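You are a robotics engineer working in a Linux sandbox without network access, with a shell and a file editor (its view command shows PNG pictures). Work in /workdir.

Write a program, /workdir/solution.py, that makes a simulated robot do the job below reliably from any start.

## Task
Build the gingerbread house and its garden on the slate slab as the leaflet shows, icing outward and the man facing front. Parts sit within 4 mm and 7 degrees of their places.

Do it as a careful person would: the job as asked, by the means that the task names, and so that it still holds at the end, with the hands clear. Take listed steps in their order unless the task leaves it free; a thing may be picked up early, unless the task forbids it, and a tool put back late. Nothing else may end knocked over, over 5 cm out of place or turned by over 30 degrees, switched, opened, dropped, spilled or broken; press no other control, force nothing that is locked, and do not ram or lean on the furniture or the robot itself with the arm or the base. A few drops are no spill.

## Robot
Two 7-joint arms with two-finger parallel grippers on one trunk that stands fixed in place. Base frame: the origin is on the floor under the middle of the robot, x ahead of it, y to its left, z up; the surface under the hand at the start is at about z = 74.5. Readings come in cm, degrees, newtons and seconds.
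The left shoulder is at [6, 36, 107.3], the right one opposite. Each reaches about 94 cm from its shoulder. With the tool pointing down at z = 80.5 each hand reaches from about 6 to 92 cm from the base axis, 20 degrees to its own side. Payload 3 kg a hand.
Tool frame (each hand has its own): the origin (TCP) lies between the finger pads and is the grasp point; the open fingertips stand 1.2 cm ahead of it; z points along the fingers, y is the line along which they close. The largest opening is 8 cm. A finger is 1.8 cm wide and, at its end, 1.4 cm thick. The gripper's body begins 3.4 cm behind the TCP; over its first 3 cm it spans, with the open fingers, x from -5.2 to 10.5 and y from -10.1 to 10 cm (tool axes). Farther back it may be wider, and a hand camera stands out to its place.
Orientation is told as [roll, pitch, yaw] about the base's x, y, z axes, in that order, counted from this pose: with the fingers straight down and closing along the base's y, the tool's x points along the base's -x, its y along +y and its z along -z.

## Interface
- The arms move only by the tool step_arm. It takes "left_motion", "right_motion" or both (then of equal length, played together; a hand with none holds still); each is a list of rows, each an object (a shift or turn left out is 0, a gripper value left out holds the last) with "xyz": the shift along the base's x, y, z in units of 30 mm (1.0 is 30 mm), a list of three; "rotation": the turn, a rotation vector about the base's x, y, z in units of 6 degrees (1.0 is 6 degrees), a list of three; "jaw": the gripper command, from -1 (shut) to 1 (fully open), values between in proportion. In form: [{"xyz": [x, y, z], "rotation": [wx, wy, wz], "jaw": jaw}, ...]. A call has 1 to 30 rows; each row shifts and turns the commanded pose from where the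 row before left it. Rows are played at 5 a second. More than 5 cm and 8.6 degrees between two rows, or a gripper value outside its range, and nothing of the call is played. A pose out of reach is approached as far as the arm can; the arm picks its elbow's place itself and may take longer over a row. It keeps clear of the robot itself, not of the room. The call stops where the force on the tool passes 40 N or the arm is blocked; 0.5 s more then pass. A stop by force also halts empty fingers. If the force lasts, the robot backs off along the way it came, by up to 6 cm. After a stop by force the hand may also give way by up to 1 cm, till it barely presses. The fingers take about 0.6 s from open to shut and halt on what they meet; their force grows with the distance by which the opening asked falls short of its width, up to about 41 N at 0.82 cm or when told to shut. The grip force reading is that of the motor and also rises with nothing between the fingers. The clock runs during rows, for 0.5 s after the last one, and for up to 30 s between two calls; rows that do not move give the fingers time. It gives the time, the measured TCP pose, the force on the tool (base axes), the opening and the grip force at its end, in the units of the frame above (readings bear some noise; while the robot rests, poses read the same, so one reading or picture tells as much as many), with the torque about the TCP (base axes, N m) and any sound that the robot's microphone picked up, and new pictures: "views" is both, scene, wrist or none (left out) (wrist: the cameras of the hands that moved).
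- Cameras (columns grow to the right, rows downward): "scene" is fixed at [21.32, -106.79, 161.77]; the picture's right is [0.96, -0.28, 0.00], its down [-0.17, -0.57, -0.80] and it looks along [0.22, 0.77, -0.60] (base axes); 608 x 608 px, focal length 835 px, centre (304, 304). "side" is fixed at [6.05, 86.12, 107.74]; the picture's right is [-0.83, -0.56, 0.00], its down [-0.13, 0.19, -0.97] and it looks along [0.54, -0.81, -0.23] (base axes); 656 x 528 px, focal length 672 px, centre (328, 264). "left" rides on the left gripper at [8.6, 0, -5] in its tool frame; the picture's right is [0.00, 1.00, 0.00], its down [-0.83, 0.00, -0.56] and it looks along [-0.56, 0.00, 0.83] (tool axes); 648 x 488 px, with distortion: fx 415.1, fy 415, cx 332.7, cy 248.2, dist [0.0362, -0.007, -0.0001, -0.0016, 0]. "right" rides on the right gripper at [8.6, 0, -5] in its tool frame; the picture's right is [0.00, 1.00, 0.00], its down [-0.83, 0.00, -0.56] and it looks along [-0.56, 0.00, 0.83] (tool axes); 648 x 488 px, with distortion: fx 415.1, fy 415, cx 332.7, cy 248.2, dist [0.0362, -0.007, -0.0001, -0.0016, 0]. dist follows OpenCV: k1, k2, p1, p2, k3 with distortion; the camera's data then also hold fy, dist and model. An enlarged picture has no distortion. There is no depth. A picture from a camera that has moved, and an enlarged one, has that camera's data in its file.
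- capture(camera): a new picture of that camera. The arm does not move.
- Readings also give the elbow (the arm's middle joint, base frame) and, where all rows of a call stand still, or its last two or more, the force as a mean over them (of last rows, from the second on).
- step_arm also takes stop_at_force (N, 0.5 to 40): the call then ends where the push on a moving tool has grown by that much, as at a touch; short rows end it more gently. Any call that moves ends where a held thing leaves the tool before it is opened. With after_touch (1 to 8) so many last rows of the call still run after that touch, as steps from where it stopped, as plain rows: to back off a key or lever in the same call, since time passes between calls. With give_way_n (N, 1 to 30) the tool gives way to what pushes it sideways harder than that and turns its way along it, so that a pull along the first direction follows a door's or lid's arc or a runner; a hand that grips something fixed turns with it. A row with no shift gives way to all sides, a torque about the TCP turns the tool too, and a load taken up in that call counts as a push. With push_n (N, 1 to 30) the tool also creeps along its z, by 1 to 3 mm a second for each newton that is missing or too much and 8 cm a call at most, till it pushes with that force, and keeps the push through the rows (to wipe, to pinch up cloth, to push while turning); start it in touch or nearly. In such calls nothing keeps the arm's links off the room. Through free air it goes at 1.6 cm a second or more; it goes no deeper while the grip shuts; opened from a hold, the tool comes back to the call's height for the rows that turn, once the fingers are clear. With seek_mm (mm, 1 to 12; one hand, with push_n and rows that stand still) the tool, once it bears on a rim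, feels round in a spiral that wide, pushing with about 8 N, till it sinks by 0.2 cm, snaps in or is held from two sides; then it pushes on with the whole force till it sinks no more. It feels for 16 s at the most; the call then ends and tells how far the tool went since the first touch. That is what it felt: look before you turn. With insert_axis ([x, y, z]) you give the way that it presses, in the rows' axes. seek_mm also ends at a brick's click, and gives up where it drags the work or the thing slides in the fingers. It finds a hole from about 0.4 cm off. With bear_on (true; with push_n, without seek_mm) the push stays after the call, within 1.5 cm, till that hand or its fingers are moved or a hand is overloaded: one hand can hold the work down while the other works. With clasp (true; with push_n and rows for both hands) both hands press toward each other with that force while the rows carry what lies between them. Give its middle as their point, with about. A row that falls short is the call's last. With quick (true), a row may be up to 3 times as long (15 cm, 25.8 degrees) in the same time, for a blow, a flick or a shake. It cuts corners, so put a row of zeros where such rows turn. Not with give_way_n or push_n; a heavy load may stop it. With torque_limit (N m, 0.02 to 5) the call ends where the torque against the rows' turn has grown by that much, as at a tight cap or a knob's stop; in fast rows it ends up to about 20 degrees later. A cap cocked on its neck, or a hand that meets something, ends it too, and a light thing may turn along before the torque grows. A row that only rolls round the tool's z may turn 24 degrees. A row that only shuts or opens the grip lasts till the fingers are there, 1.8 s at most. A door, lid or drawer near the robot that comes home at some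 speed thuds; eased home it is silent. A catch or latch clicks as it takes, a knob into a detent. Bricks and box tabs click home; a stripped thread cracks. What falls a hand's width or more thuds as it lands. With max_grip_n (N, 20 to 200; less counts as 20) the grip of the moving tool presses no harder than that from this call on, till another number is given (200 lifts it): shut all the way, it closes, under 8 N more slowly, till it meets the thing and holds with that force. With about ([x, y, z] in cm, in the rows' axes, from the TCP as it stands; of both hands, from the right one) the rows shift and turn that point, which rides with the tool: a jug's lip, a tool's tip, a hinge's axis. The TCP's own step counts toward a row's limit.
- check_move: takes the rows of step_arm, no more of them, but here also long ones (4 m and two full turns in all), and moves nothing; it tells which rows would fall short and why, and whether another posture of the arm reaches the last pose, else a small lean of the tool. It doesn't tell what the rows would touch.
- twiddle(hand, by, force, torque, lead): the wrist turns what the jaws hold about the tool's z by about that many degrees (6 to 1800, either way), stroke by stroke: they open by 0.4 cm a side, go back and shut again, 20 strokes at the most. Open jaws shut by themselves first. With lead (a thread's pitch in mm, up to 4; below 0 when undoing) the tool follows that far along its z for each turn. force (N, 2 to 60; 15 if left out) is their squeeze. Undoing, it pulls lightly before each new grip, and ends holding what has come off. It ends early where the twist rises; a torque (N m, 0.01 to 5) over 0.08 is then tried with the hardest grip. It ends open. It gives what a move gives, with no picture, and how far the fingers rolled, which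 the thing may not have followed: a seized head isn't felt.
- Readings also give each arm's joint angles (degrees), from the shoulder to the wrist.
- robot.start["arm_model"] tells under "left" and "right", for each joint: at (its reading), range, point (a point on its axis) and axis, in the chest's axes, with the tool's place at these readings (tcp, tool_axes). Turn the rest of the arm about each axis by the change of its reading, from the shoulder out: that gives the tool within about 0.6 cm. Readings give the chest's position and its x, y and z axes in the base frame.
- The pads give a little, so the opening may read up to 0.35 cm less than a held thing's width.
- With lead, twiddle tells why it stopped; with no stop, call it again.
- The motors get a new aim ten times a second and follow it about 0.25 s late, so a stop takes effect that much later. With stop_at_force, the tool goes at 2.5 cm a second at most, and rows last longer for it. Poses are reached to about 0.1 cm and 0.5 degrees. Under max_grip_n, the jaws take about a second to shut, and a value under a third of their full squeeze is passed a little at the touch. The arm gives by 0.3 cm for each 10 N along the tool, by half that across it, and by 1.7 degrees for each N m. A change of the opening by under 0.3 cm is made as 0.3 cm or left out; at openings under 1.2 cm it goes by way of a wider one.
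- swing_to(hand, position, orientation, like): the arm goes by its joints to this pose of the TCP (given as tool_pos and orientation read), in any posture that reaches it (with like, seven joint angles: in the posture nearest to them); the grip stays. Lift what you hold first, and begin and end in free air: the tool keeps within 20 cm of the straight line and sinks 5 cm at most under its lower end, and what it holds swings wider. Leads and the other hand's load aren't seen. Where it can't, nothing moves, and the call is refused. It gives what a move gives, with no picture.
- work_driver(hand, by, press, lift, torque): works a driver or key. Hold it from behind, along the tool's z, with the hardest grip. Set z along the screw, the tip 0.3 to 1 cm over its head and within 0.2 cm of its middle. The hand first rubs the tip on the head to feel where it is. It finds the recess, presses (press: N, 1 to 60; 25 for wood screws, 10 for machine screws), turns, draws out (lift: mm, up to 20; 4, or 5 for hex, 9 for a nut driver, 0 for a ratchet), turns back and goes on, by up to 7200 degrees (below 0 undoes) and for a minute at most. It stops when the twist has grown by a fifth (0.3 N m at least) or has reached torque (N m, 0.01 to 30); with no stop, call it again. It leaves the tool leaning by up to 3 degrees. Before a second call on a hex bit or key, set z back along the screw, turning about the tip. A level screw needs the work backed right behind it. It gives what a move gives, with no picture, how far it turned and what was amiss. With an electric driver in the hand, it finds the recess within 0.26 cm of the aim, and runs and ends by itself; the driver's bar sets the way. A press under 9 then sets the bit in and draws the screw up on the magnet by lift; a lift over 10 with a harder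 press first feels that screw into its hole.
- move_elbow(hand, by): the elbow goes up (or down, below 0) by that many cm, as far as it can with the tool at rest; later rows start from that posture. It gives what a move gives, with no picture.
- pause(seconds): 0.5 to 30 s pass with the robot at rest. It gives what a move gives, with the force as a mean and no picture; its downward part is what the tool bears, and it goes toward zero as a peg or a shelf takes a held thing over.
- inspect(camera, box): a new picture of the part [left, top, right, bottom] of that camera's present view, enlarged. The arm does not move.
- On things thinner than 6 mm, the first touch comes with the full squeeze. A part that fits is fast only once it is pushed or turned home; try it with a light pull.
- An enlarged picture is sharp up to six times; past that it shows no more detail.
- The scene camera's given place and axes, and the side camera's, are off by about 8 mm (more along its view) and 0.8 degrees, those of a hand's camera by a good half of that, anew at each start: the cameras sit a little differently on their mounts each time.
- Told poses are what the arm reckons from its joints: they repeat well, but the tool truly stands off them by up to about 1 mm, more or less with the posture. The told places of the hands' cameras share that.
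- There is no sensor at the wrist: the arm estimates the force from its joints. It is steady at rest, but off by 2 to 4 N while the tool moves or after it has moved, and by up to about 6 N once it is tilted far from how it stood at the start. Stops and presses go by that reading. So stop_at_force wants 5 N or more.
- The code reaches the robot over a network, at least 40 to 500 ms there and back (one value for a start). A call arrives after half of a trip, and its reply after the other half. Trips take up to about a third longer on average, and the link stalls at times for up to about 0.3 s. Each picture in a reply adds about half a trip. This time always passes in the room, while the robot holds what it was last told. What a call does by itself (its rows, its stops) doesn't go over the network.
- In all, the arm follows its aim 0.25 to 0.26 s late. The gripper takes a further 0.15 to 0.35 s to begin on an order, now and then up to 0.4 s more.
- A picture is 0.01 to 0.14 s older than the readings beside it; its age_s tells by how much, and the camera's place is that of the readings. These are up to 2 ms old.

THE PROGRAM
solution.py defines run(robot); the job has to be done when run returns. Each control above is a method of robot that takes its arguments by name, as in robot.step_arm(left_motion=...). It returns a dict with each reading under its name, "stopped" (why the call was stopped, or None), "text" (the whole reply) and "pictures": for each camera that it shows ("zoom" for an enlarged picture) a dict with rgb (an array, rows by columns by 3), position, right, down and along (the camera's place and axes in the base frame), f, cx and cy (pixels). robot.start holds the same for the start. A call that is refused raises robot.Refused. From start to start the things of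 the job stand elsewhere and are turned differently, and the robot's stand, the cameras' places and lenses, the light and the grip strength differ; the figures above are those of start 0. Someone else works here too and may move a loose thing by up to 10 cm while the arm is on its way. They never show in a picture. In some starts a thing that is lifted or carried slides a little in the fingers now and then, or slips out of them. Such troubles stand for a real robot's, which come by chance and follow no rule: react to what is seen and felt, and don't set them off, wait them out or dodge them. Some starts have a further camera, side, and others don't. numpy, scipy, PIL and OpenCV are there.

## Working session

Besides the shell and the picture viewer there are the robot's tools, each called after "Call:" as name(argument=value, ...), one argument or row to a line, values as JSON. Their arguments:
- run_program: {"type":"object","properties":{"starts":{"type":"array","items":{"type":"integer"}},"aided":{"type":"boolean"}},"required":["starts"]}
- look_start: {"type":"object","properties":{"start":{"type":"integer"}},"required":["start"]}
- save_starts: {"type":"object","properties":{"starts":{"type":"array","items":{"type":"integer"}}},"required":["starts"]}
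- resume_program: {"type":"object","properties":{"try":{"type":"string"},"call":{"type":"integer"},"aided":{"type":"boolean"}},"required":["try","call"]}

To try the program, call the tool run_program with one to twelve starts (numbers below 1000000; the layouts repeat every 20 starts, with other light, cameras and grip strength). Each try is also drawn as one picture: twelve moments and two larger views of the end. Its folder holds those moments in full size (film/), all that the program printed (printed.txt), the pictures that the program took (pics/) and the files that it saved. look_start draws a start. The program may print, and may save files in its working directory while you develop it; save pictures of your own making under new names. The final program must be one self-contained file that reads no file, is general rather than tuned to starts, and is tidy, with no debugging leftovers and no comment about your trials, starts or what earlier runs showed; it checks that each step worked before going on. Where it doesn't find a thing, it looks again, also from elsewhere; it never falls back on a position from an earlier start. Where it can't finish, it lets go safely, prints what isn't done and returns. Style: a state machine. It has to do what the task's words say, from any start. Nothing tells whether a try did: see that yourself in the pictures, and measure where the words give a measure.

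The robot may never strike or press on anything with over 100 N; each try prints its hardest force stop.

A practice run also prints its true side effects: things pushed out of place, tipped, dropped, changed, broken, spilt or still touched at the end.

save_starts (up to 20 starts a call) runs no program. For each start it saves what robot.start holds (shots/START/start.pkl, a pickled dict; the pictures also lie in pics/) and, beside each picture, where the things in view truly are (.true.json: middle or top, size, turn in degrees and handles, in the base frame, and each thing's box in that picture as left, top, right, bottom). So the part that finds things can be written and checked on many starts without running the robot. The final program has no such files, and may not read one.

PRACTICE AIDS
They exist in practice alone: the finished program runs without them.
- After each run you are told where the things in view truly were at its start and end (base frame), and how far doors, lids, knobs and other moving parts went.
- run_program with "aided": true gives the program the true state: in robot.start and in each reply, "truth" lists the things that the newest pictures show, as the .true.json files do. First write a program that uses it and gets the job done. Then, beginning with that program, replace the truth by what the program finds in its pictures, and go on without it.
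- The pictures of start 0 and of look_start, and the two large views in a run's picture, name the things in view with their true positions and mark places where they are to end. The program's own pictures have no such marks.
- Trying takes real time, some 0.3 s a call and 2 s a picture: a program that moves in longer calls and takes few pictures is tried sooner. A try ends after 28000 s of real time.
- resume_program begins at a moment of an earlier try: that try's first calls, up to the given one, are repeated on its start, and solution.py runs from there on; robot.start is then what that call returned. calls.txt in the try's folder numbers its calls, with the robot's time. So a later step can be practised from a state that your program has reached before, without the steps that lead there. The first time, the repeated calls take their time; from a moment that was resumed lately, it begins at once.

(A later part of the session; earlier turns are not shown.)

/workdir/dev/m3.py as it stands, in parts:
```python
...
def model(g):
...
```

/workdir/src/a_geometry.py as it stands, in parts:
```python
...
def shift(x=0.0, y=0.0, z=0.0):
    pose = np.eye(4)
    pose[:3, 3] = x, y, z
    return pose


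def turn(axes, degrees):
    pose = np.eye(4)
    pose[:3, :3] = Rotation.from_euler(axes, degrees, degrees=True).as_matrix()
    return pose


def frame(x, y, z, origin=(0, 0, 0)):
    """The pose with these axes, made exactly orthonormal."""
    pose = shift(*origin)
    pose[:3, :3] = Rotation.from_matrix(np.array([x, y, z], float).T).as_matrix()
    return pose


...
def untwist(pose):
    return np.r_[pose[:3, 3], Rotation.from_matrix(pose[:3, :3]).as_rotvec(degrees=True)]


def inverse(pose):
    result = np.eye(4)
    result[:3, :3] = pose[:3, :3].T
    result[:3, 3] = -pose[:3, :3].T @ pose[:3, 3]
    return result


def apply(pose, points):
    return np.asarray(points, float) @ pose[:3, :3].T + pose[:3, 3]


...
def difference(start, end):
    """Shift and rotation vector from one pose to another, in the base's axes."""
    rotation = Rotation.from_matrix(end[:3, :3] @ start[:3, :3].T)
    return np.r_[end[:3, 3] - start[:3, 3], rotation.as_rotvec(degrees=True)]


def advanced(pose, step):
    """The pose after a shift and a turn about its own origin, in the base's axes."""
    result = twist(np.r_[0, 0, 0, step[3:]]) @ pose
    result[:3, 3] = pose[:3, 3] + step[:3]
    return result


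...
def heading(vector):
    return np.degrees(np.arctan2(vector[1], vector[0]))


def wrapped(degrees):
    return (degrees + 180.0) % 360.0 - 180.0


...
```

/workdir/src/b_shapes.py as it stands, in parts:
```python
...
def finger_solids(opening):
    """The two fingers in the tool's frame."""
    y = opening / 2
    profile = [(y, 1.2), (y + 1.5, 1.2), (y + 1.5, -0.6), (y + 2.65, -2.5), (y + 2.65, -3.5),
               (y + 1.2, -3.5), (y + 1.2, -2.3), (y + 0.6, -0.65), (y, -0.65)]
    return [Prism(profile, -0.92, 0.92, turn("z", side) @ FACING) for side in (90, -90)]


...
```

```bash
cd /workdir; cat src/b_shapes.py; cat dev/lib.py dev/base.py dev/sheet.py dev/eng.py
```

```text
# ---------------------------------------------------------------- the kit

THICKNESS = 0.7
SLAB_THICKNESS = 1.2
BOARD_THICKNESS = 0.8
CLIP_HEIGHT = 1.0
PITCH = 40.0
FACING = turn("x", 90)
FRONT = shift(y=-THICKNESS / 2) @ FACING
BACK = turn("z", 180) @ FRONT
PALE = ("white", "yellow")


@dataclass
class Mark:
    """A decoration on a face: its edges and points that have its colour."""
    colour: str
    edges: np.ndarray
    spots: np.ndarray
    radius: float


def mark(colour, face, rim, outward, spots, radius, height):
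    def lifted(points, z=height):
        return apply(face, np.c_[points, np.full(len(points), z)])

    normal = face[:3, 2]
    outward = np.c_[outward, np.zeros(len(outward))] @ face[:3, :3].T
    edges = [(p, np.cross(normal, o), normal, o) for p, o in zip(lifted(rim), outward)]
    spots = [(p, normal) for p in lifted(spots, max(height, 0.08))]
    return Mark(colour, np.array(edges), np.array(spots), radius)


def dot(colour, face, x, y, radius, height=0.04):
    outward = np.array(arc(0, 0, 1, 10, 370, int(6 + 14 * radius)))
    spots = arc(x, y, radius * 0.55, 45, 405, 4) if radius > 0.7 else [(x, y)]
    return mark(colour, face, (x, y) + radius * outward, outward, spots, radius, height)


def piping(face, line, width=0.17):
    """A line of white icing."""
    line = np.array(line, float)
    pieces = [(p, unit(b - a)) for a, b in zip(line, line[1:]) for p in spaced(a, b, 0.6)]
    middle, way = np.array(pieces).transpose(1, 0, 2)
    outward = np.r_[way, -way] @ np.array([[0, 1], [-1, 0]])
    rim = np.r_[middle, middle] + outward * width / 2
    return mark("white", face, rim, outward, middle, width / 2, 0.05)


def zigzag(face, half_length, y, swing, period):
    count = round(4 * half_length / period) + 1
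    xs = np.linspace(-half_length, half_length, count)
    return piping(face, [(x, y + swing * (-1) ** i) for i, x in enumerate(xs)])


def window(x, z):
    return [dot("yellow", FRONT, x, z, 1.0), piping(FRONT, arc(x, z, 1.09, 0, 359.9, 15))]


class Shape:
    """Solids and marks of one kind of thing, sampled for fitting and for clearance checks."""

    def __init__(self, solids, marks=(), step=0.35):
        self.solids, self.marks = solids, list(marks)
        self.colour = solids[0].colour
        pieces = [(s.edges(step), s.colour, False) for s in solids]
        pieces += [(m.edges, m.colour, True) for m in self.marks]
        self.edges = np.concatenate([edges for edges, _, _ in pieces])
        self.painted = np.concatenate([[painted] * len(edges) for edges, _, painted in pieces])
        self.brighter = np.concatenate([[colour in PALE] * len(edges) for edges, colour, _ in pieces])
        faces = [s.faces(0.6) for s in solids]
        self.skin = np.concatenate([self.edges[~self.painted, 0]] + [f[:, 0] for f in faces])
        self.box = np.array([self.skin.min(0), self.skin.max(0)])
        self.middle = self.box.mean(0)
        self.radius = np.linalg.norm(self.box[1] - self.middle)
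        self.spots = {}
        for solid, spots in zip(solids, faces):
            self.add_spots(solid.colour, spots[self.unmarked(spots[:, 0])])
        for decoration in self.marks:
            self.add_spots(decoration.colour, decoration.spots)

    def unmarked(self, points):
        free = np.ones(len(points), bool)
        for decoration in self.marks:
            distances = np.linalg.norm(points[:, None] - decoration.spots[:, 0], axis=2)
            free &= distances.min(1) > min(decoration.radius, 0.6) + 0.2
        return free

    def add_spots(self, colour, spots):
        self.spots[colour] = np.concatenate([self.spots.get(colour, spots[:0]), spots])

    def distance(self, points):
        return np.min([solid.distance(points) for solid in self.solids], axis=0)


def biscuit(half, colour, marks):
    """A flat part: x runs along it, z up from its foot, and its icing faces -y."""
    body = Prism(mirrored(half), -THICKNESS / 2, THICKNESS / 2, FACING, colour)
    return Shape([body], marks)


def slot(x, mouth, end):
    """The outline of a slot with a chamfered mouth, from its left lip to its right lip."""
    throat = mouth + 0.35 * np.sign(end - mouth)
    return [(x - 0.62, mouth), (x - 0.42, throat), (x - 0.42, end),
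            (x + 0.42, end), (x + 0.42, throat), (x + 0.62, mouth)]


def wall():
    half = [(6.2, 0), (6.2, 6)] + slot(4.5, 6, 2.95)[::-1]
    return biscuit(half, "brown", window(-1.9, 3.1) + window(1.9, 3.1) + [zigzag(FRONT, 3.6, 5.3, 0.2, 1.2)])


def gable(with_door):
    door = [(0.7, 4.4), (1.4, 3.4), (1.4, 0)] if with_door else []
    ear = [(6.2, 6), (6.65, 6.536), (6.037, 7.05), (5.587, 6.514)]
    marks = window(0, 7.4)
    for x in (-2.8, 2.8):
        marks += [dot(colour, FRONT, x, z, 0.35) for colour, z in (("red", 2), ("green", 3.5), ("red", 5))]
    if with_door:
        marks.append(piping(FRONT, mirrored([(1.7, 0.15), (1.7, 3.5), (0.92, 4.68)])))
    return biscuit(door + slot(4.5, 0, 3.05) + [(6.2, 0)] + ear + [(0, 11.2)], "brown", marks)


def tree(tall):
    tiers = [(2.8, 0), (2.8, 0.9), (1.7, 2.7), (2.3, 2.7), (1.3, 4.6), (1.8, 4.6)]
    if tall:
        half = slot(0, 0, 3.25)[3:] + tiers + [(0.15, 8)]
    else:
        half = tiers + [(1.12, 6)] + slot(0, 6, 3.15)[:2:-1]
    marks = [dot("red" if tall else "white", face, side * x, z, 0.22)
             for face in (FRONT, BACK) for side in (-1, 1) for x, z in ((1.8, 1.37), (1.3, 3.28), (1.0, 4.98))]
    return biscuit(half, "green", marks)


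def man():
    half = [(0, 1.2), (0.6, 0), (1.9, 0), (1.9, 0.5), (1.0, 2.3), (1.0, 3.3)]
    half += arc(1.79, 3.95, 0.65, -90, 90, 7) + arc(0, 5.5, 1.1, -55, 90, 9)
    marks = [dot("red", FRONT, 0, z, 0.24) for z in (2.33, 3.13, 3.93)]
    for side in (-1, 1):
        marks += [dot("white", FRONT, side * 0.4, 5.85, 0.16), piping(FRONT, [(side * 1.8, 3.4), (side * 1.8, 4.45)])]
    return biscuit(half, "brown", marks)


def fence():
    half = [(3.2, 0), (3.2, 2.6), (2.4, 3.4), (1.6, 2.6), (0.8, 3.4), (0, 2.6)]
    return biscuit(half, "brown", [piping(FRONT, [(x, 1.0), (x, 2.78)], 0.19) for x in (-2.4, -0.8, 0.8, 2.4)])


def roof():
    """x runs down the slope, y along the ridge and z out from the underside."""
    top = shift(z=THICKNESS)
    marks = [dot("green", top, 0, y, 0.5) for y in (-5, -2.7, 2.7, 5)]
    marks += [zigzag(top @ turn("z", 90), 6, y, 0.3 * np.sign(y), 1.5) for y in (-2.8, -1.5, 1.5, 2.8)]
    return Shape([Prism(rectangle(-3.6, 3.6, -6.5, 6.5), 0, THICKNESS, colour="brown"),
                  Prism(arc(0, 0, 0.88), THICKNESS, THICKNESS + 1.35, colour="red")], marks)


def stick():
    """y runs along the stick's axis."""
    return Shape([Prism(arc(0, 0, 0.5, count=20), -6.5, 6.5, FACING, "white")], step=0.5)


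def clips(place, start, end):
    """The pair of U-shaped clips that holds a part's foot."""
    def profile(inner):
        return [(inner, 0), (inner + 0.5, 0), (inner + 0.5, 0.94), (inner + 0.44, CLIP_HEIGHT),
                (inner + 0.2, CLIP_HEIGHT), (inner, 0.72)]

    bars = []
    for flip in (0, 180):
        half = place @ turn("z", flip)
        bars.append(Prism(profile(end + 0.08), -0.4, 0.4, half @ FACING, "white"))
        for low, high in ((start, end + 0.5), (-end - 0.5, -start)):
            bars.append(Prism(profile(0.4), low, high, half @ turn("z", 90) @ FACING, "white"))
    return bars


# Places in the slab's frame: x to the right, y to the back, z up from its top.
SIDES = {"left": -1, "right": 1}
WALL_PLACES = {name: shift(4.5 * side, 2.5) @ turn("z", 90 * side) for name, side in SIDES.items()}
TREE_PLACES = {name: shift(11.3 * side, 4) for name, side in SIDES.items()}
ROOF_PLACES = {name: shift(y=2.5) @ turn("z", 90 - 90 * side) @ shift(2.829, 0, 8.828) @ turn("y", PITCH)
               for name, side in SIDES.items()}
MAN_PLACE, FENCE_PLACE, STICK_PLACE = shift(-8.5, -7), shift(8.5, -7), shift(0, 2.5, 11.84)


def slab():
    solids = [Prism(rectangle(-15.5, 15.5, -10.5, 10.5), -SLAB_THICKNESS, 0, colour="grey")]
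    for side in SIDES:
        solids += clips(WALL_PLACES[side], 5.2, 6.2) + clips(TREE_PLACES[side], 1.2, 2.8)
    solids += clips(MAN_PLACE, 0.6, 1.9) + clips(FENCE_PLACE, 1.6, 3.2)
    return Shape(solids, [dot("yellow", np.eye(4), 0, y, 0.79, 0.06) for y in (-4.5, -6.6, -8.7)], step=0.5)


SHAPES = {"slab": slab(), "wall": wall(), "door gable": gable(True), "plain gable": gable(False),
          "roof": roof(), "stick": stick(), "short tree": tree(False), "tall tree": tree(True),
          "man": man(), "fence": fence()}


@lru_cache(maxsize=None)
def finger_solids(opening):
    """The two fingers in the tool's frame."""
    y = opening / 2
    profile = [(y, 1.2), (y + 1.5, 1.2), (y + 1.5, -0.6), (y + 2.65, -2.5), (y + 2.65, -3.5),
               (y + 1.2, -3.5), (y + 1.2, -2.3), (y + 0.6, -0.65), (y, -0.65)]
    return [Prism(profile, -0.92, 0.92, turn("z", side) @ FACING) for side in (90, -90)]


HAND_BODY = [Prism(mirrored([(3.2, -12), (2.5, -6), (1.9, -3.4)]), -10.3, 10.3, FACING),
             Prism(rectangle(-5.3, -2.5, -8.4, -4.3), -1.8, 1.8, FACING),
             Prism([(7.4, -6.2), (9.6, -4.6), (11.3, -7.1), (9.2, -8.6), (2.8, -10.1), (2.8, -8.8)],
                   -1.5, 1.5, FACING),
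             Prism(arc(0, 0, 5.5, count=12), -30, -11)]
import glob,sys,pickle,json
sys.path.insert(0,'/workdir/dev')
from sheet import sheet
for _f in sorted(glob.glob('/workdir/src/*.py')): exec(compile(open(_f).read(),_f,'exec'))
np.set_printoptions(precision=2,suppress=True,linewidth=160)
import numpy as np, cv2, pickle, time
from scipy.spatial.transform import Rotation as Rot
R0=np.diag([-1.,1.,-1.])
def ori2R(o): return Rot.from_euler('xyz',o,degrees=True).as_matrix()@R0
def R2ori(R): return Rot.from_matrix(R@R0.T).as_euler('xyz',degrees=True)
class Arm:
    def __init__(s,robot,side):
        s.r=robot; s.side=side; s.upd(robot.start)
    def upd(s,o):
        s.o=o; s.p=np.array(o[s.side+'_tool_pos']); s.R=ori2R(o[s.side+'_orientation'])
    def rows(s,p,R,step=4.0,rstep=8.0,jaw=None):
        d=np.array(p)-s.p; w=Rot.from_matrix(R@s.R.T).as_rotvec(degrees=True)
        n=max(1,int(np.ceil(max(np.linalg.norm(d)/step,np.linalg.norm(w)/rstep))))
        row={'xyz':list(d/n/3),'rotation':list(w/n/6)}
        if jaw is not None: row['jaw']=jaw
        return [dict(row) for _ in range(n)]
    def go(s,p,o=None,step=4.0,jaw=None,**k):
        R=s.R if o is None else (ori2R(o) if np.ndim(o)==1 else o)
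        rows=s.rows(p,R,step,jaw=jaw)
        while rows:
            o=s.r.step_arm(**{s.side+'_motion':rows[:30]},**k); rows=rows[30:]
            s.upd(o)
            if o['stopped']: print('STOP',o['stopped']); break
        print(s.side,'at',s.p,o[s.side+'_orientation'],o[s.side+'_joint angles'])
        return o
CAMP=np.array([8.6,0,-5.]); 
def campose(target,dist,az,el):
    """tool pose whose camera looks at target from dist; az = heading of the view, el = degrees below level"""
    R=Rot.from_euler('z',az,degrees=True).as_matrix()@ori2R([0,el-55.8,0])
    a=R@np.array([-0.562,0,0.827])
    return np.array(target)-dist*a-R@CAMP,R
def proj(p,X):
    X=np.atleast_2d(X)-p['position']
    x=X@p['right']/(X@p['along']); y=X@p['down']/(X@p['along'])
    if 'dist' in p:
        k1,k2,p1,p2,k3=p['dist']; r2=x*x+y*y; q=1+k1*r2+k2*r2*r2+k3*r2**3
        x,y=x*q+2*p1*x*y+p2*(r2+2*x*x),y*q+p1*(r2+2*y*y)+2*p2*x*y
    return np.c_[p['cx']+p['f']*x,p['cy']+p.get('fy',p['f'])*y]
def zoom(robot,cam,pic,X,mag):
    u,v=proj(pic,X)[0]; H,W=pic['rgb'].shape[:2]; w,h=W/mag,H/mag
    l=int(np.clip(u-w/2,0,W-w)); t=int(np.clip(v-h/2,0,H-h))
    return robot.inspect(camera=cam,box=[l,t,int(l+w),int(t+h)])['pictures']['zoom']
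def thing(robot,name,i=0):
    return [t for t in robot.start['truth'] if t['name']==name][i]
def local(t,p):
    a=np.radians(t['yaw']); c,s=np.cos(a),np.sin(a)
    return np.array([t['centre'][0]+c*p[0]-s*p[1],t['centre'][1]+s*p[0]+c*p[1],p[2]])
import pickle,sys,numpy as np,cv2
def sheet(ims,name,c=3,labels=None,scale=1):
    h=max(i.shape[0] for i in ims); w=max(i.shape[1] for i in ims)
    W=np.zeros((h*((len(ims)+c-1)//c),w*min(c,len(ims)),3),np.uint8)
    for i,m in enumerate(ims):
        W[h*(i//c):h*(i//c)+m.shape[0],w*(i%c):w*(i%c)+m.shape[1]]=m[...,::-1]
        if labels: cv2.putText(W,str(labels[i]),(w*(i%c)+5,h*(i//c)+18),0,0.6,(0,255,255),2)
    if scale!=1: W=cv2.resize(W,None,fx=scale,fy=scale,interpolation=cv2.INTER_AREA if scale<1 else cv2.INTER_CUBIC)
    cv2.imwrite(name,W)
if __name__=='__main__':
    log=pickle.load(open(sys.argv[1],'rb'))
    pre=sys.argv[3:]
    L=[l for l in log if any(l[0]==p or (p.endswith('*') and l[0].startswith(p[:-1])) for p in pre)]
    sheet([l[4]['rgb'] for l in L],sys.argv[2],3 if len(L)>4 else 2,[l[0] for l in L])
import numpy as np, cv2
from scipy.spatial.transform import Rotation as Rot
def pose(R=None,p=(0,0,0)):
    T=np.eye(4); T[:3,3]=p
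    if R is not None: T[:3,:3]=R
    return T
def rot(axis,deg): return Rot.from_euler(axis,deg,degrees=True).as_matrix()
def twist(v): return pose(Rot.from_rotvec(v[3:],degrees=True).as_matrix(),v[:3])
def inv(T): return pose(T[:3,:3].T,-T[:3,:3].T@T[:3,3])
def apply(T,P): return np.asarray(P,float)@T[:3,:3].T+T[:3,3]
def told(pic):
    return pose(Rot.from_matrix(np.array([pic['right'],pic['down'],pic['along']]).T).as_matrix(),pic['position'])
def pix(pic,X):
    x=X[...,0]/X[...,2]; y=X[...,1]/X[...,2]
    if 'dist' in pic:
        k1,k2,p1,p2,k3=pic['dist']; r2=x*x+y*y; q=1+k1*r2+k2*r2*r2+k3*r2**3
        x,y=x*q+2*p1*x*y+p2*(r2+2*x*x),y*q+p1*(r2+2*y*y)+2*p2*x*y
    return np.stack([pic['cx']-.5+pic['f']*x,pic['cy']-.5+pic.get('fy',pic['f'])*y],-1)
def rays(pic,uv):
    K=np.array([[pic['f'],0,pic['cx']-.5],[0,pic.get('fy',pic['f']),pic['cy']-.5],[0,0,1]])
    n=cv2.undistortPoints(np.array(uv,float).reshape(-1,1,2),K,np.array(pic.get('dist',np.zeros(5)))).reshape(-1,2)
    return np.c_[n,np.ones(len(n))]
def edge_search(pic,uv,n,r):
    im=cv2.GaussianBlur(pic['rgb'].astype('f4'),(0,0),0.6)
    s=np.arange(-r-1,r+1.01,0.5); t=np.c_[-n[:,1],n[:,0]]
    prof=0
    for k in(-1,0,1):
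        q=(uv+k*t)[:,None]+s[None,:,None]*n[:,None]
        prof=prof+cv2.remap(im,q[...,0].astype('f4'),q[...,1].astype('f4'),cv2.INTER_LINEAR,borderMode=cv2.BORDER_REPLICATE)/3
    g=np.linalg.norm(prof[:,2:]-prof[:,:-2],axis=2); s=s[1:-1]
    pk=(g[:,1:-1]>=g[:,:-2])&(g[:,1:-1]>g[:,2:])
    sc=pk*g[:,1:-1]*np.exp(-.5*(s[1:-1]/r)**2); i=sc.argmax(1)+1; a=np.arange(len(uv))
    d=g[a,i-1]-2*g[a,i]+g[a,i+1]
    return s[i]+.25*(g[a,i-1]-g[a,i+1])/np.minimum(d,-1e-6),sc.max(1)
def ortho(pic,Tc,T,x0,x1,y0,y1,k):
    """picture resampled on the plane z=0 of frame T, y up"""
    x=np.arange(x0*k,x1*k+1)/k; y=np.arange(y1*k,y0*k-1,-1)/k
    X,Y=np.meshgrid(x,y); uv=pix(pic,apply(inv(Tc)@T,np.stack([X,Y,0*X],-1)))
    return cv2.remap(pic['rgb'],uv[...,0].astype('f4'),uv[...,1].astype('f4'),cv2.INTER_CUBIC)
def grid(im,x0,x1,y0,y1,k,step=1.0,fine=0.1):
    im=im.copy(); H,W=im.shape[:2]
    for v in np.arange(np.ceil(x0/step)*step,x1+1e-6,step):
        c=int(round((v-x0)*k)); im[::4,min(c,W-1)]=(0,255,255); cv2.putText(im,f'{v:g}',(c+2,H-4),0,0.4,(0,255,255),1)
    for v in np.arange(np.ceil(y0/step)*step,y1+1e-6,step):
        r=int(round((y1-v)*k)); im[min(r,H-1),::4]=(0,255,255); cv2.putText(im,f'{v:g}',(2,r-2),0,0.4,(0,255,255),1)
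    return im
```

View /workdir/start0/pics/000_scene.png

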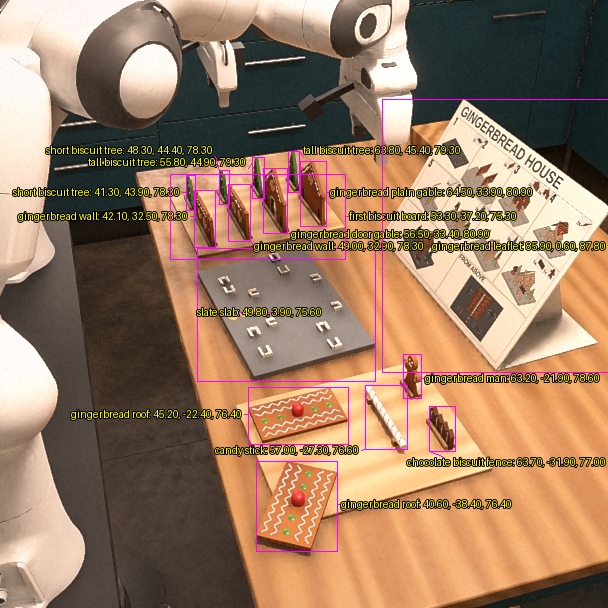

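```bash
cd /workdir; cat solution.py; ls runs/006_start0; cat runs/006_start0/printed.txt | head -60; ls shots/0 shots/0/pics; cat shots/0/pics/*scene.true.json | head -c 3500
```

```text
import numpy as np, cv2, pickle, time
from scipy.spatial.transform import Rotation as Rot
R0=np.diag([-1.,1.,-1.])
def ori2R(o): return Rot.from_euler('xyz',o,degrees=True).as_matrix()@R0
def R2ori(R): return Rot.from_matrix(R@R0.T).as_euler('xyz',degrees=True)
class Arm:
    def __init__(s,robot,side):
        s.r=robot; s.side=side; s.upd(robot.start)
    def upd(s,o):
        s.o=o; s.p=np.array(o[s.side+'_tool_pos']); s.R=ori2R(o[s.side+'_orientation'])
    def rows(s,p,R,step=4.0,rstep=8.0,jaw=None):
        d=np.array(p)-s.p; w=Rot.from_matrix(R@s.R.T).as_rotvec(degrees=True)
        n=max(1,int(np.ceil(max(np.linalg.norm(d)/step,np.linalg.norm(w)/rstep))))
        row={'xyz':list(d/n/3),'rotation':list(w/n/6)}
        if jaw is not None: row['jaw']=jaw
        return [dict(row) for _ in range(n)]
    def go(s,p,o=None,step=4.0,jaw=None,**k):
        R=s.R if o is None else (ori2R(o) if np.ndim(o)==1 else o)
        rows=s.rows(p,R,step,jaw=jaw)
        while rows:
            o=s.r.step_arm(**{s.side+'_motion':rows[:30]},**k); rows=rows[30:]
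            s.upd(o)
            if o['stopped']: print('STOP',o['stopped']); break
        print(s.side,'at',s.p,o[s.side+'_orientation'],o[s.side+'_joint angles'])
        return o
CAMP=np.array([8.6,0,-5.]); 
def campose(target,dist,az,el):
    """tool pose whose camera looks at target from dist; az = heading of the view, el = degrees below level"""
    R=Rot.from_euler('z',az,degrees=True).as_matrix()@ori2R([0,el-55.8,0])
    a=R@np.array([-0.562,0,0.827])
    return np.array(target)-dist*a-R@CAMP,R
def proj(p,X):
    X=np.atleast_2d(X)-p['position']
    x=X@p['right']/(X@p['along']); y=X@p['down']/(X@p['along'])
    if 'dist' in p:
        k1,k2,p1,p2,k3=p['dist']; r2=x*x+y*y; q=1+k1*r2+k2*r2*r2+k3*r2**3
        x,y=x*q+2*p1*x*y+p2*(r2+2*x*x),y*q+p1*(r2+2*y*y)+2*p2*x*y
    return np.c_[p['cx']+p['f']*x,p['cy']+p.get('fy',p['f'])*y]
def zoom(robot,cam,pic,X,mag):
    u,v=proj(pic,X)[0]; H,W=pic['rgb'].shape[:2]; w,h=W/mag,H/mag
    l=int(np.clip(u-w/2,0,W-w)); t=int(np.clip(v-h/2,0,H-h))
    return robot.inspect(camera=cam,box=[l,t,int(l+w),int(t+h)])['pictures']['zoom']
def thing(robot,name,i=0):
    return [t for t in robot.start['truth'] if t['name']==name][i]
def local(t,p):
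    a=np.radians(t['yaw']); c,s=np.cos(a),np.sin(a)
    return np.array([t['centre'][0]+c*p[0]-s*p[1],t['centre'][1]+s*p[0]+c*p[1],p[2]])
def run(robot):
    L=Arm(robot,'left'); R=Arm(robot,'right'); log=[]
    def shot(A,tag,zs=()):
        o=robot.pause(seconds=0.5); L.upd(o); R.upd(o); B=L if A is R else R
        pic=robot.capture(camera=A.side)['pictures'][A.side]
        log.append((tag,A.side,A.p,A.R,pic,B.p,B.R,o['left_grip_width'],o['right_grip_width']))
        for i,(X,m) in enumerate(zs):
            log.append((f'{tag}_z{i}',A.side,A.p,A.R,zoom(robot,A.side,pic,X,m),B.p,B.R,o['left_grip_width'],o['right_grip_width']))
    def jaw(A,j,**k):
        o=robot.step_arm(**{A.side+'_motion':[{'jaw':j}]},**k); print('jaw',j,o['clock'],o[A.side+'_grip_width'],o[A.side+'_finger_force'],o[A.side+'_ft_force'],o['stopped']); A.upd(o)
    R.go([50,-25,106],[0,0,0])
    S=thing(robot,'slate slab'); c=local(S,[0,0,75.7])
    for i,(d,az,el) in enumerate([(30,6,88),(30,-84,60),(30,6,55),(30,-174,60),(30,60,62)]):
        L.go(*campose(c,d,[az,az,az,az,az][i],el)) if i!=4 else (L.go(L.p,[0,0,-60]),L.go(*campose(c,d,az,el)))
        shot(L,f'slab{i}')
    L.go([48,25,100],[0,0,0]); L.go([48,25,100],[0,0,-86])
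    for k in range(4):
        o=robot.step_arm(left_motion=[{'xyz':[0,0,0]}]); print('zero',o['left_tool_pos'],o['left_orientation'])
    for k in range(6):
        o=robot.step_arm(left_motion=[{'xyz':[0.01,0,0],'rotation':[0,0,0.02]}]); print('small',o['left_tool_pos'],o['left_orientation'])
    L.upd(o)
    R.go(*campose([48,12,94],30,90,0))
    for name,z,mag in[('gingerbread wall',80.3,2.6),('gingerbread door gable',84.9,2.6),('short biscuit tree',80.5,4.5),('tall biscuit tree',82.3,3.6)]:
        t=thing(robot,name); p=np.array([*t['centre'][:2],z])
        L.go([*p[:2],98],[0,0,t['yaw']],jaw=-0.3); L.go(p,[0,0,t['yaw']],step=2,stop_at_force=12)
        jaw(L,-1,max_grip_n=20); robot.pause(seconds=1)
        L.go(p+[0,0,2],step=1); L.go([*p[:2],99]); 
        mid=z-t['centre'][2]
        L.go([48,14,99],[0,0,0]); L.go([48,12,94+mid],[0,0,0])
        shot(R,name.split()[0][:2]+name.split()[1],[([48,12,94],mag)]); shot(L,'own'+name.split()[0][:2]+name.split()[1])
        L.go([48,14,99],[0,0,0]); L.go([*p[:2],99],[0,0,t['yaw']]); L.go(p+[0,0,1.5],[0,0,t['yaw']]); o=L.go(p+[0,0,0.05],[0,0,t['yaw']],step=0.5,stop_at_force=8); print(o['text'][:300])
        jaw(L,-0.3); L.go([*p[:2],98])
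    t=thing(robot,'gingerbread roof'); p=np.array([*t['centre'][:2],77.4])
    R.go([48,-22,100],[0,0,90]); R.go([*p[:2],85],[0,0,t['yaw']+180],jaw=0); R.go(p,step=2,stop_at_force=12); jaw(R,-1,max_grip_n=20); robot.pause(seconds=1)
    R.go(p+[0,0,3],step=1); R.go([48,-14,97],[0,0,90]); shot(R,'ownroof')
    L.go([48,25,105],[0,0,-90]); L.go(*campose([48,-14,96],28,-90,0)); shot(L,'roofside',[([48,-14,96],2.2),([48,-14,96],6)])
    R.go([48,-14,97],[0,0,0]); shot(L,'roofend',[([48,-14,96],3)])
    R.go([48,-14,98],[45,0,0]); shot(L,'roofunder',[([48,-14,96],2)])
    R.go([48,-18,97],[0,0,0]); R.go([*p[:2],85],[0,0,t['yaw']+180]); R.go(p+[0,0,.1],step=2,stop_at_force=8); jaw(R,0); R.go([*p[:2],90])
    pickle.dump(log,open('log.pkl','wb'))
calls.txt
film
film.png
log.pkl
pics
printed.txt
solution.py
right at [ 50.02 -25.01 105.88] [0.2, -0.1, 0.0] [17.4, -15.4, -3.3, 137.5, -0.8, 57.8, 14.7]
left at [53.28  4.26 96.83] [0.2, 32.1, 6.0] [10.9, 27.1, 20.0, 97.0, 9.5, 83.8, 33.7]
left at [49.17 10.67 96.03] [0.2, 4.5, -84.1] [4.4, 2.2, 27.0, 133.3, -6.4, 47.5, -48.3]
left at [41.34  2.94 95.43] [0.0, -1.0, 6.4] [11.1, -1.5, 32.2, 139.3, 0.1, 41.3, 49.5]
left at [51.79  4.09 95.91] [-2.5, 3.2, 129.6] [-70.1, -87.8, 79.9, 120.2, 84.7, 93.9, 118.9]
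left at [51.77  4.13 95.9 ] [-2.4, 3.2, 130.0] [-72.4, -98.4, 75.2, 120.2, 91.7, 103.3, 119.0]
left at [46.7  -1.39 96.29] [0.0, 6.1, 59.4] [-64.5, -78.2, 82.3, 119.2, 81.0, 94.4, 55.0]
left at [48.   25.06 99.98] [0.0, -0.1, -0.4] [-71.3, -71.8, 73.1, 139.5, 65.6, 86.6, -33.2]
left at [47.95 24.9  99.95] [0.2, 0.5, -85.8] [-66.2, -58.5, 73.3, 140.6, 57.1, 75.2, -113.0]
zero [47.98, 24.93, 99.95] [0.2, 0.5, -85.6]
zero [47.98, 24.93, 99.95] [0.2, 0.5, -85.6]
zero [47.98, 24.93, 99.95] [0.2, 0.5, -85.6]
zero [47.98, 24.93, 99.95] [0.2, 0.5, -85.6]
small [47.98, 24.93, 99.95] [0.2, 0.5, -85.6]
small [48.07, 24.89, 99.94] [0.2, 0.5, -85.5]
small [48.05, 24.88, 99.95] [0.2, 0.5, -85.6]
small [48.15, 24.86, 99.93] [0.1, 0.2, -85.2]
small [48.15, 24.85, 99.93] [0.1, 0.2, -85.2]
small [48.17, 24.95, 99.93] [0.1, 0.2, -84.7]
right at [48.1  -9.01 98.39] [-0.7, -56.0, 90.5] [57.8, -2.9, -37.2, 143.0, 79.6, 50.3, -131.2]
left at [42.05 32.5  98.02] [0.0, -0.1, -86.4] [-62.2, -60.3, 66.8, 154.1, 56.8, 72.9, -123.8]
left at [42.16 32.46 80.24] [-0.1, 0.1, -85.9] [-81.7, -53.8, 105.0, 153.7, 84.4, 51.5, -134.3]
jaw -1 65.0 0.66 18.3 [0.8, 1.6, 1.5] None
left at [42.12 32.48 82.35] [-0.1, 0.1, -85.9] [-78.4, -52.7, 100.0, 154.9, 80.3, 52.6, -132.5]
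left at [42.16 32.56 99.04] [-0.1, 0.1, -85.9] [-61.7, -59.8, 65.1, 153.4, 54.8, 73.4, -122.5]
left at [48.03 13.97 98.89] [0.4, 0.3, 0.2] [-65.3, -73.1, 77.3, 132.3, 68.6, 87.9, -18.8]
left at [48.03 11.96 96.08] [-0.3, -0.1, 0.0] [-64.8, -74.6, 81.1, 132.2, 73.0, 86.1, -17.6]
left at [47.92 13.97 99.04] [0.1, -0.3, 0.0] [-64.8, -73.1, 77.0, 132.9, 68.9, 87.4, -19.2]
left at [42.13 32.44 99.  ] [0.0, -0.1, -86.1] [-61.6, -59.9, 65.1, 153.5, 55.1, 73.4, -122.6]
left at [42.08 32.53 81.74] [-0.1, 0.1, -85.8] [-79.3, -52.7, 101.5, 154.7, 81.5, 52.0, -132.9]
left at [42.13 32.46 80.37] [0.0, 0.0, -86.3] [-81.6, -53.0, 104.9, 154.0, 84.0, 50.9, -134.7]
clock: 87.3
left_tool_pos: [42.13, 32.46, 80.37]
left_orientation: [0.0, 0.0, -86.3]
left_ft_force: [0.4, -0.4, 2.7]
left_torque: [0.12, -0.07, 0.03]
left_grip_width: 0.66
left_finger_force: 18.4
left_joint angles: [-81.6, -53.0, 104.9, 154.0, 84.0, 50.9, -134.7]
left_elbow: [10.0, 8.61, 124.59]
rig
jaw -0.3 88.9 2.76 0.0 [0.2, -0.2, 2.9] None
left at [41.95 32.51 98.08] [0.1, 0.0, -86.3] [-61.0, -58.7, 66.0, 154.5, 55.5, 71.4, -122.7]
left at [56.62 33.41 98.01] [-0.3, 0.0, -86.3] [-91.4, -48.5, 86.2, 128.8, 53.6, 68.2, -120.5]
left at [56.46 33.39 84.91] [0.0, 0.0, -85.8] [-102.3, -52.5, 106.2, 130.7, 67.4, 55.6, -126.1]
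jaw -1 101.2 0.66 31.6 [1.1, 1.1, 0.9] None
left at [56.48 33.47 86.85] [0.5, 0.2, -85.8] [-100.2, -51.2, 103.2, 131.4, 65.3, 56.2, -125.3]
left at [56.55 33.34 99.05] [0.2, 0.2, -85.7] [-90.1, -48.2, 84.5, 128.7, 52.6, 68.5, -119.4]
left at [47.94 14.02 99.1 ] [0.0, -0.3, 0.2] [-64.0, -69.6, 77.5, 133.1, 66.9, 84.6, -18.1]
left at [48.08 11.99 97.98] [0.1, 0.3, 0.0] [-64.1, -69.4, 79.8, 131.2, 67.8, 84.1, -16.0]
left at [48.   14.01 99.01] [-0.1, -0.2, -0.2] [-64.1, -69.5, 77.7, 133.1, 67.0, 84.5, -18.5]
left at [56.43 33.39 99.01] [0.0, 0.1, -85.9] [-90.2, -48.5, 84.5, 128.8, 53.0, 68.9, -119.9]
left at [56.52 33.4  86.41] [0.1, 0.2, -86.0] [-100.7, -51.6, 103.9, 131.0, 65.5, 56.4, -125.5]
left at [56.5 33.4 84.9] [-0.1, -0.2, -86.1] [-102.6, -52.1, 106.4, 130.7, 67.2, 55.4, -126.5]
clock: 123.2
left_tool_pos: [56.5, 33.4, 84.9]
left_orientation: [-0.1, -0.2, -86.1]
left_ft_force: [1.3, 0.6, -0.2]
left_torque: [-0.13, 0.14, 0.05]
left_grip_width: 0.66
shots/0:
pics
start.pkl

shots/0/pics:
000_left.json
000_left.png
000_left.true.json
000_right.json
000_right.png
000_right.true.json
000_scene.json
000_scene.png
000_scene.true.json
000_side.json
000_side.png
000_side.true.json
{"time_s": 0.0, "things": [{"name": "slate slab", "centre": [49.8, 3.9, 75.6], "size": [31.0, 21.0, 2.2], "yaw": -84.0, "tilt": 0, "foot_top_z": [74.5, 76.7], "box": [197, 248, 375, 381]}, {"name": "gingerbread wall", "centre": [42.1, 32.5, 78.3], "size": [12.4, 0.7, 6.0], "yaw": -86.0, "tilt": 0, "foot_top_z": [75.3, 81.3], "box": [194, 190, 215, 247]}, {"name": "gingerbread door gable", "centre": [56.5, 33.4, 80.9], "size": [13.3, 0.7, 11.2], "yaw": -86.0, "tilt": 0, "foot_top_z": [75.3, 86.5], "box": [263, 168, 287, 233]}, {"name": "short biscuit tree", "centre": [41.3, 43.9, 78.3], "size": [5.6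, 0.7, 6.0], "yaw": -86.0, "tilt": 0, "foot_top_z": [75.3, 81.3], "box": [186, 175, 195, 210]}, {"name": "tall biscuit tree", "centre": [55.8, 44.9, 79.3], "size": [5.6, 0.7, 8.0], "yaw": -86.0, "tilt": 0, "foot_top_z": [75.3, 83.3], "box": [252, 157, 264, 198]}, {"name": "gingerbread roof", "centre": [45.2, -22.4, 76.4], "size": [7.2, 13.0, 2.3], "yaw": -87.0, "tilt": 0, "foot_top_z": [75.3, 77.6], "box": [248, 387, 348, 444]}, {"name": "gingerbread wall", "centre": [49.0, 32.9, 78.3], "size": [12.4, 0.7, 6.0], "yaw": -86.0, "tilt": 0, "foot_top_z": [75.3, 81.3], "box": [228, 184, 250, 241]}, {"name": "gingerbread plain gable", "centre": [64.5, 33.9, 80.9], "size": [13.3, 0.7, 11.2], "yaw": -86.0, "tilt": 0, "foot_top_z": [75.3, 86.5], "box": [300, 161, 326, 226]}, {"name": "short biscuit tree", "centre": [48.3, 44.4, 78.3], "size": [5.6, 0.7, 6.0], "yaw": -86.0, "tilt": 0, "foot_top_z": [75.3, 81.3], "box": [219, 170, 229, 204]}, {"name": "tall biscuit tree", "centre": [63.8, 45.4, 79.3], "size": [5.6, 0.7, 8.0], "yaw": -86.0, "tilt": 0, "foot_top_z": [75.3, 83.3], "box": [288, 151, 299, 192]}, {"name": "gingerbread roof", "centre": [40.6, -38.4, 76.4], "size": [7.2, 13.0, 2.3], "yaw": 147.0, "tilt": 0, "foot_top_z": [75.3, 77.6], "box": [256, 461, 337, 551]}, {"name": "gingerbread man", "centre": [63.2, -21.9, 78.6], "size": [4.8, 0.7, 6.6], "yaw": -87.0, "tilt": 0, "foot_top_z": [75.3, 81.9], "box": [403, 354, 421, 398]}, {"name": "chocolate biscuit fence", "centre": [63.7, -31.9, 77.0], "size": [6.4, 0.7, 3.4], "yaw": -87.0, "tilt": 0, "foot_top_z": [75.3, 78.7], "box": [429, 406, 455, 451]}, {"name": "candy stick", "centre": [57.0, -27.3, 76.6], "size": [1.0, 1.0, 13.0], "yaw": 4.0, "tilt": 90, "foot_top_z": [76.1, 77.1], "box": [365, 385, 407, 449]}, {"name": "first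 biscuit board", "centre": [53.3, 37.2, 75.3], "size": [24.0, 30.0, 1.6], "yaw": -86.0, "tilt": 0, "foot_top_z": [74.5, 76.1], "box": [170, 174, 345, 259]}, {"name": "gingerbread leaflet", "centre": [85.9, 0.6, 87.8], "size": [42.0, 19.3, 26.5], "yaw": -85.0, "tilt": 0, "foot_top_z": [74.5, 101.0], "box": [382, 99, 608, 372]}]}
```

```bash
cd /workdir; cat > /tmp/a.py <<'E'
from lib import *
s=pickle.load(open('shots/0/start.pkl','rb'))
print(s.keys()); 
for side in('left','right'):
    m=s['arm_model'][side]; print(json.dumps(m,default=lambda a:a.tolist())[:1500])
for i in range(20):
    s=pickle.load(open(f'shots/{i}/start.pkl','rb'))
    T={}
    for f in glob.glob(f'shots/{i}/pics/*.true.json'):
        for t in json.load(open(f))['things']: T.setdefault(t['name'],t)
    S=T['slate slab']; P=inverse(shift(*S['centre'])@turn('z',S['yaw']))
    L=T.get('gingerbread leaflet'); B=T.get('first biscuit board'); B2=T.get('second biscuit board')
    f=lambda t:None if t is None else (apply(P,t['centre'])[:2],wrapped(t['yaw']-S['yaw']))
    print(i,S['centre'],S['yaw'],'leaf',f(L),'b1',f(B),'b2',f(B2),s['chest position'],np.array(s['left_tool_pos']),np.array(s['right_tool_pos']),[n for n in T if not any(k in n for k in('ginger','biscuit','slab','candy'))])
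E
PYTHONPATH=dev python3 /tmp/a.py
```

```text
Traceback (most recent call last):
  File "/tmp/a.py", line 1, in <module>
    from lib import *
  File "/workdir/dev/lib.py", line 3, in <module>
    from sheet import sheet
  File "/workdir/dev/sheet.py", line 1, in <module>
    import pickle,sys,numpy as np,cv2
ModuleNotFoundError: No module named 'cv2'
```

```bash
cd /workdir; cat > src/c_arm.py <<'E'


# ---------------------------------------------------------------- the arms

FINGERS_DOWN = turn("y", 180)
FULL_OPENING = 8.0
GRIP_FORCE = 20.0
MAX_ROWS = 30
JOINT_MARGIN = 6.0
CAMERA_PLACE = frame((0, 1, 0), (-0.827, 0, -0.562), (-0.562, 0, 0.827), (8.6, 0, -5))


class Trouble(Exception):
    """A step did not work."""


class Slipped(Trouble):
    """The held part has left the fingers."""


class Chain:
    """The kinematics of one arm."""

    def __init__(self, model, chest):
        self.rest, self.limits = np.array(model["at"]), np.array(model["range"])
        self.points = apply(chest, model["point"])
        self.axes = np.array(model["axis"]) @ chest[:3, :3].T
        self.tool = chest @ frame(*model["tool_axes"], model["tcp"])
        self.shoulder = self.points[0]

    def forward(self, joints):
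        """The tool's pose, and a point on and the direction of each joint's axis."""
        pose, points, axes = np.eye(4), np.empty((7, 3)), np.empty((7, 3))
        for i, angle in enumerate(np.radians(joints - self.rest)):
            points[i], axes[i] = pose[:3, :3] @ self.points[i] + pose[:3, 3], pose[:3, :3] @ self.axes[i]
            step = np.eye(4)
            step[:3, :3] = cv2.Rodrigues(self.axes[i] * angle)[0]
            step[:3, 3] = self.points[i] - step[:3, :3] @ self.points[i]
            pose = pose @ step
        return pose @ self.tool, points, axes

    def solve(self, goal):
        """Joint angles that reach the pose with the elbow up, or None."""
        joints = np.array([heading(goal[:3, 3] - self.shoulder) * self.axes[0, 2], 10, 0, 110, 0, 60, 0])
        left = self.forward(joints)[0][:3, :3].T @ goal[:3, :3]
        roll = np.degrees(np.arctan2(left[1, 0] - left[0, 1], left[0, 0] + left[1, 1]))
        joints[6] = roll * np.sign(self.axes[6] @ self.tool[:3, 2])
        free = [0, 1, 3, 4, 5, 6]
        for _ in range(25):
            tool, points, axes = self.forward(joints)
            error = difference(tool, goal)
            if np.abs(error).max() < 0.03:
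                joints[6] = wrapped(joints[6] - self.limits[6].mean()) + self.limits[6].mean()
                spare = np.minimum(joints - self.limits[:, 0], self.limits[:, 1] - joints)
                return joints if spare.min() > JOINT_MARGIN and joints[3] > 35 else None
            jacobian = np.c_[np.radians(np.cross(axes, tool[:3, 3] - points)), axes][free]
            step = np.linalg.solve(jacobian @ jacobian.T + 1e-4 * np.eye(6), jacobian @ error)
            joints[free] += step * min(1, 25 / np.abs(step).max())
        return None

    def spheres(self, joints):
        """Centres and radii of spheres that cover the arm and its hand."""
        tool, points, _ = self.forward(joints)
        line = [points[0], points[3], points[4], apply(tool, (0, 0, -21)), apply(tool, (0, 0, -10))]
        links = np.concatenate([np.linspace(a, b, count)
                                for a, b, count in zip(line, line[1:], (5, 7, 2, 3))])
        hand = apply(tool, [(0, -7, -7), (0, 7, -7), (8.5, 0, -7), (0, 0, -2)])
        return np.r_[links, hand], np.r_[np.full(len(links), 7.0), np.full(len(hand), 4.5)]


class Arm:
    """One arm with its gripper and its camera."""

    def __init__(self, robot, side):
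        self.robot, self.side = robot, side
        chest = frame(*robot.start["chest axes"], robot.start["chest position"])
        self.chain = Chain(robot.start["arm_model"][side], chest)
        self.mount = np.eye(4)
        self.held = None
        self.in_hand = None
        self.read(robot.start)
        self.aim = self.pose

    def read(self, reply):
        self.pose = (shift(*reply[f"{self.side}_tool_pos"])
                     @ turn("xyz", reply[f"{self.side}_orientation"]) @ FINGERS_DOWN)
        self.joints = np.array(reply[f"{self.side}_joint angles"])
        self.opening = reply[f"{self.side}_grip_width"]
        if self.held:
            self.held.pose = self.pose @ self.in_hand

    def finish(self, reply, aim):
        """Takes in the reply to a motion, and tells whether it ran to its end."""
        self.read(reply)
        self.aim = self.pose if reply["stopped"] else aim
        if self.held and (self.opening < 0.3 or "left the" in (reply["stopped"] or "")):
            raise Slipped(f"the {self.held.kind} slipped out of the fingers")
        return not reply["stopped"]

    def move(self, goal, pace=3.0, **options):
        """Goes in a straight line, by so many cm a row. False where it was stopped."""
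        step = difference(self.aim, goal)
        count = int(max(np.linalg.norm(step[:3]) / pace, np.linalg.norm(step[3:]) / min(8, 6 * pace))) + 1
        step = step / count
        row = {"xyz": list(step[:3] / 3), "rotation": list(step[3:] / 6)}
        for done in range(0, count, MAX_ROWS):
            rows = [row] * min(MAX_ROWS, count - done)
            reply = self.robot.step_arm(**{f"{self.side}_motion": rows}, **options)
            if not self.finish(reply, advanced(self.aim, step * len(rows))):
                return False
        return True

    def swing(self, goal, joints):
        """Goes by the joints. False where it was refused or stopped."""
        orientation = Rotation.from_matrix((goal @ FINGERS_DOWN)[:3, :3]).as_euler("xyz", degrees=True)
        try:
            reply = self.robot.swing_to(hand=self.side, position=list(goal[:3, 3]),
                                        orientation=list(orientation), like=list(joints))
        except self.robot.Refused:
            return False
        return self.finish(reply, goal)

    def set_jaws(self, opening):
        row = {"jaw": 2 * opening / FULL_OPENING - 1}
        self.read(self.robot.step_arm(**{f"{self.side}_motion": [row]}, max_grip_n=GRIP_FORCE))

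    def solids(self):
        """The hand's solids, each with the pose that it is given in."""
        return [(solid, self.pose) for solid in HAND_BODY + finger_solids(round(self.opening, 2))]

    def camera_pose(self, picture):
        """Where the camera is, by the picture's told axes and the calibrated mount."""
        told = frame(picture["right"], picture["down"], picture["along"])
        told[:3, 3] = self.pose[:3, 3] + (told @ inverse(CAMERA_PLACE))[:3, :3] @ CAMERA_PLACE[:3, 3]
        return told @ self.mount


def looking(target, distance, azimuth, elevation, roll=0.0):
    """The tool's pose whose camera looks at the target, along that heading and so far down."""
    camera = turn("z", azimuth) @ turn("y", elevation) @ frame((0, 1, 0), (0, 0, 1), (1, 0, 0)) @ turn("z", roll)
    return shift(*target) @ camera @ shift(z=-distance) @ inverse(CAMERA_PLACE)
E
cat > build.sh <<'E'
#!/bin/sh
# build.sh [dev file ...]: concatenates the sources (and dev extras) into solution.py
cd /workdir; cat src/*.py "$@" > solution.py; python3 -m py_compile solution.py && wc -l solution.py
E
chmod +x build.sh
cat > /tmp/a.py <<'E'
from lib import *
import time
s=pickle.load(open('shots/0/start.pkl','rb'))
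class R: start=s
for side in ('left','right'):
    A=Arm(R,side); p=s['pictures'][side]
    print(untwist(inverse(A.pose)@frame(p['right'],p['down'],p['along'],p['position'])@inverse(CAMERA_PLACE)), (inverse(A.pose)@frame(p['right'],p['down'],p['along'])).round(4)[:3,:3])
    for g in [shift(48,12,96)@FINGERS_DOWN, shift(42,32,80)@turn('z',-86)@FINGERS_DOWN, looking((50,4,75.7),32,90,35), looking((50,4,75.7),32,-90,35),looking((50,4,75.7),32,0,85),looking((50,4,75.7),32,45,35),looking((55,25,75.7),54,0,56)]:
        t=time.time(); q=A.chain.solve(g); print(side,g[:3,3],q,round(time.time()-t,4))
A=Arm(R,'left'); print(A.chain.forward(np.array([-81.6, -53.0, 104.9, 154.0, 84.0, 50.9, -134.7]))[0])
E
export PYTHONPATH=dev:$PYTHONPATH; python3 /tmp/a.py
```

```text
[ 0.01  0.07 -0.03 -0.03  0.02 -0.  ] [[ 0.   -0.83 -0.56]
 [ 1.   -0.    0.  ]
 [-0.   -0.56  0.83]]
left [48. 12. 96.] [ 29.74  -1.65   0.   138.63   0.01  43.03  29.74] 0.0013
left [42. 32. 80.] [  6.32   8.94   0.   161.75   0.03   9.31 -79.7 ] 0.0013
left [ 50.   -12.4   92.43] None 0.001
left [50.   20.4  92.43] [  16.08   -0.65    0.    145.16   36.41   35.1  -103.96] 0.0012
left [52.28  4.   99.02] [29.72 22.39  0.   98.19 14.05 85.46 25.36] 0.001
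left [38.41 -7.59 92.43] None 0.0009
left [ 33.39  25.   115.44] [ 21.82 -49.03   0.   148.39   0.08  80.83  21.82] 0.0011
[-0.03  0.01 -0.1  -0.02 -0.   -0.04] [[ 0.   -0.83 -0.56]
 [ 1.    0.    0.  ]
 [-0.   -0.56  0.83]]
right [48. 12. 96.] [ 48.82  22.01   0.   105.47  -0.01  52.53  48.83] 0.0008
right [42. 32. 80.] None 0.0012
right [ 50.   -12.4   92.43] [ 25.8    3.18   0.   141.03  37.18  31.93 -95.42] 0.0012
right [50.   20.4  92.43] None 0.0012
right [52.28  4.   99.02] [35.43 30.3   0.   86.08 16.43 88.18 31.31] 0.0009
right [38.41 -7.59 92.43] [ 42.73  -8.36   0.   162.75   9.18   4.89 -11.26] 0.0011
right [ 33.39  25.   115.44] [65.77 20.71  0.   78.2   0.18 81.17 65.75] 0.0009
[[-0.06  1.   -0.   42.07]
 [ 1.    0.06  0.   32.47]
 [ 0.   -0.   -1.   80.37]
 [ 0.    0.    0.    1.  ]]
```

```bash
cd /workdir; cat > dev/survey.py <<'E'


import pickle
def run(robot):
    arms = {s: Arm(robot, s) for s in SIDES}
    log = []
    truth = robot.start['truth']
    def shot(A, tag, box=None):
        r = robot.capture(camera=A.side) if box is None else robot.inspect(camera=A.side, box=box)
        p = r['pictures'][A.side if box is None else 'zoom']
        log.append(dict(tag=tag, side=A.side, pic=p, poses={s: a.pose for s, a in arms.items()},
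                        openings={s: a.opening for s, a in arms.items()}, truth=r.get('truth')))
    def go(A, g):
        q = A.chain.solve(g)
        if q is None:
            print('no ik', A.side, g[:3, 3].round(1)); return False
        t0 = go.t; ok = A.swing(g, q)
        if not ok: print('refused', A.side, g[:3, 3].round(1), q.round()); return False
        e = gap(A.pose, g)
        if e[0] > .2 or e[1] > .7 or np.abs(A.joints - q).max() > 5: print(A.side, 'err', np.round(e, 2), (A.joints - q).round())
        return True
    go.t = 0
    home = {s: shift(33.6, -25 * k, 115) @ FINGERS_DOWN for s, k in SIDES.items()}
    park = {s: shift(36, -42 * k, 112) @ FINGERS_DOWN for s, k in SIDES.items()}
    for s, A in arms.items():
        go(A, home[s]); shot(A, 'home')
    S = [t for t in truth if t['name'] == 'slate slab'][0]
    P = shift(*S['centre'][:2], 75.7) @ turn('z', S['yaw'])
    go(arms['right'], park['right'])
    for s, k in SIDES.items():
        A = arms[s]
        for i, (az, el, d) in enumerate([(0, 60, 36), (75 * k, 55, 36), (30 * k, 85, 32)]):
            if go(A, looking(P[:3, 3], d, az, el)): shot(A, f'slab{i}')
        for i, (az, el, d) in enumerate([(0, 58, 42), (40 * k, 60, 42)]):
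            if go(A, looking(apply(P, (32 * k, 1, 2)), d, az, el)): shot(A, f'board{i}')
        A.set_jaws(2.0); shot(A, 'fingers', [220, 300, 440, 465]); A.set_jaws(8)
        go(A, park[s])
    print('clock', robot.pause(seconds=0.5)['clock'])
    pickle.dump(dict(log=log, truth=truth), open('log.pkl', 'wb'))
E
./build.sh dev/survey.py
```

```text
593 solution.py
```

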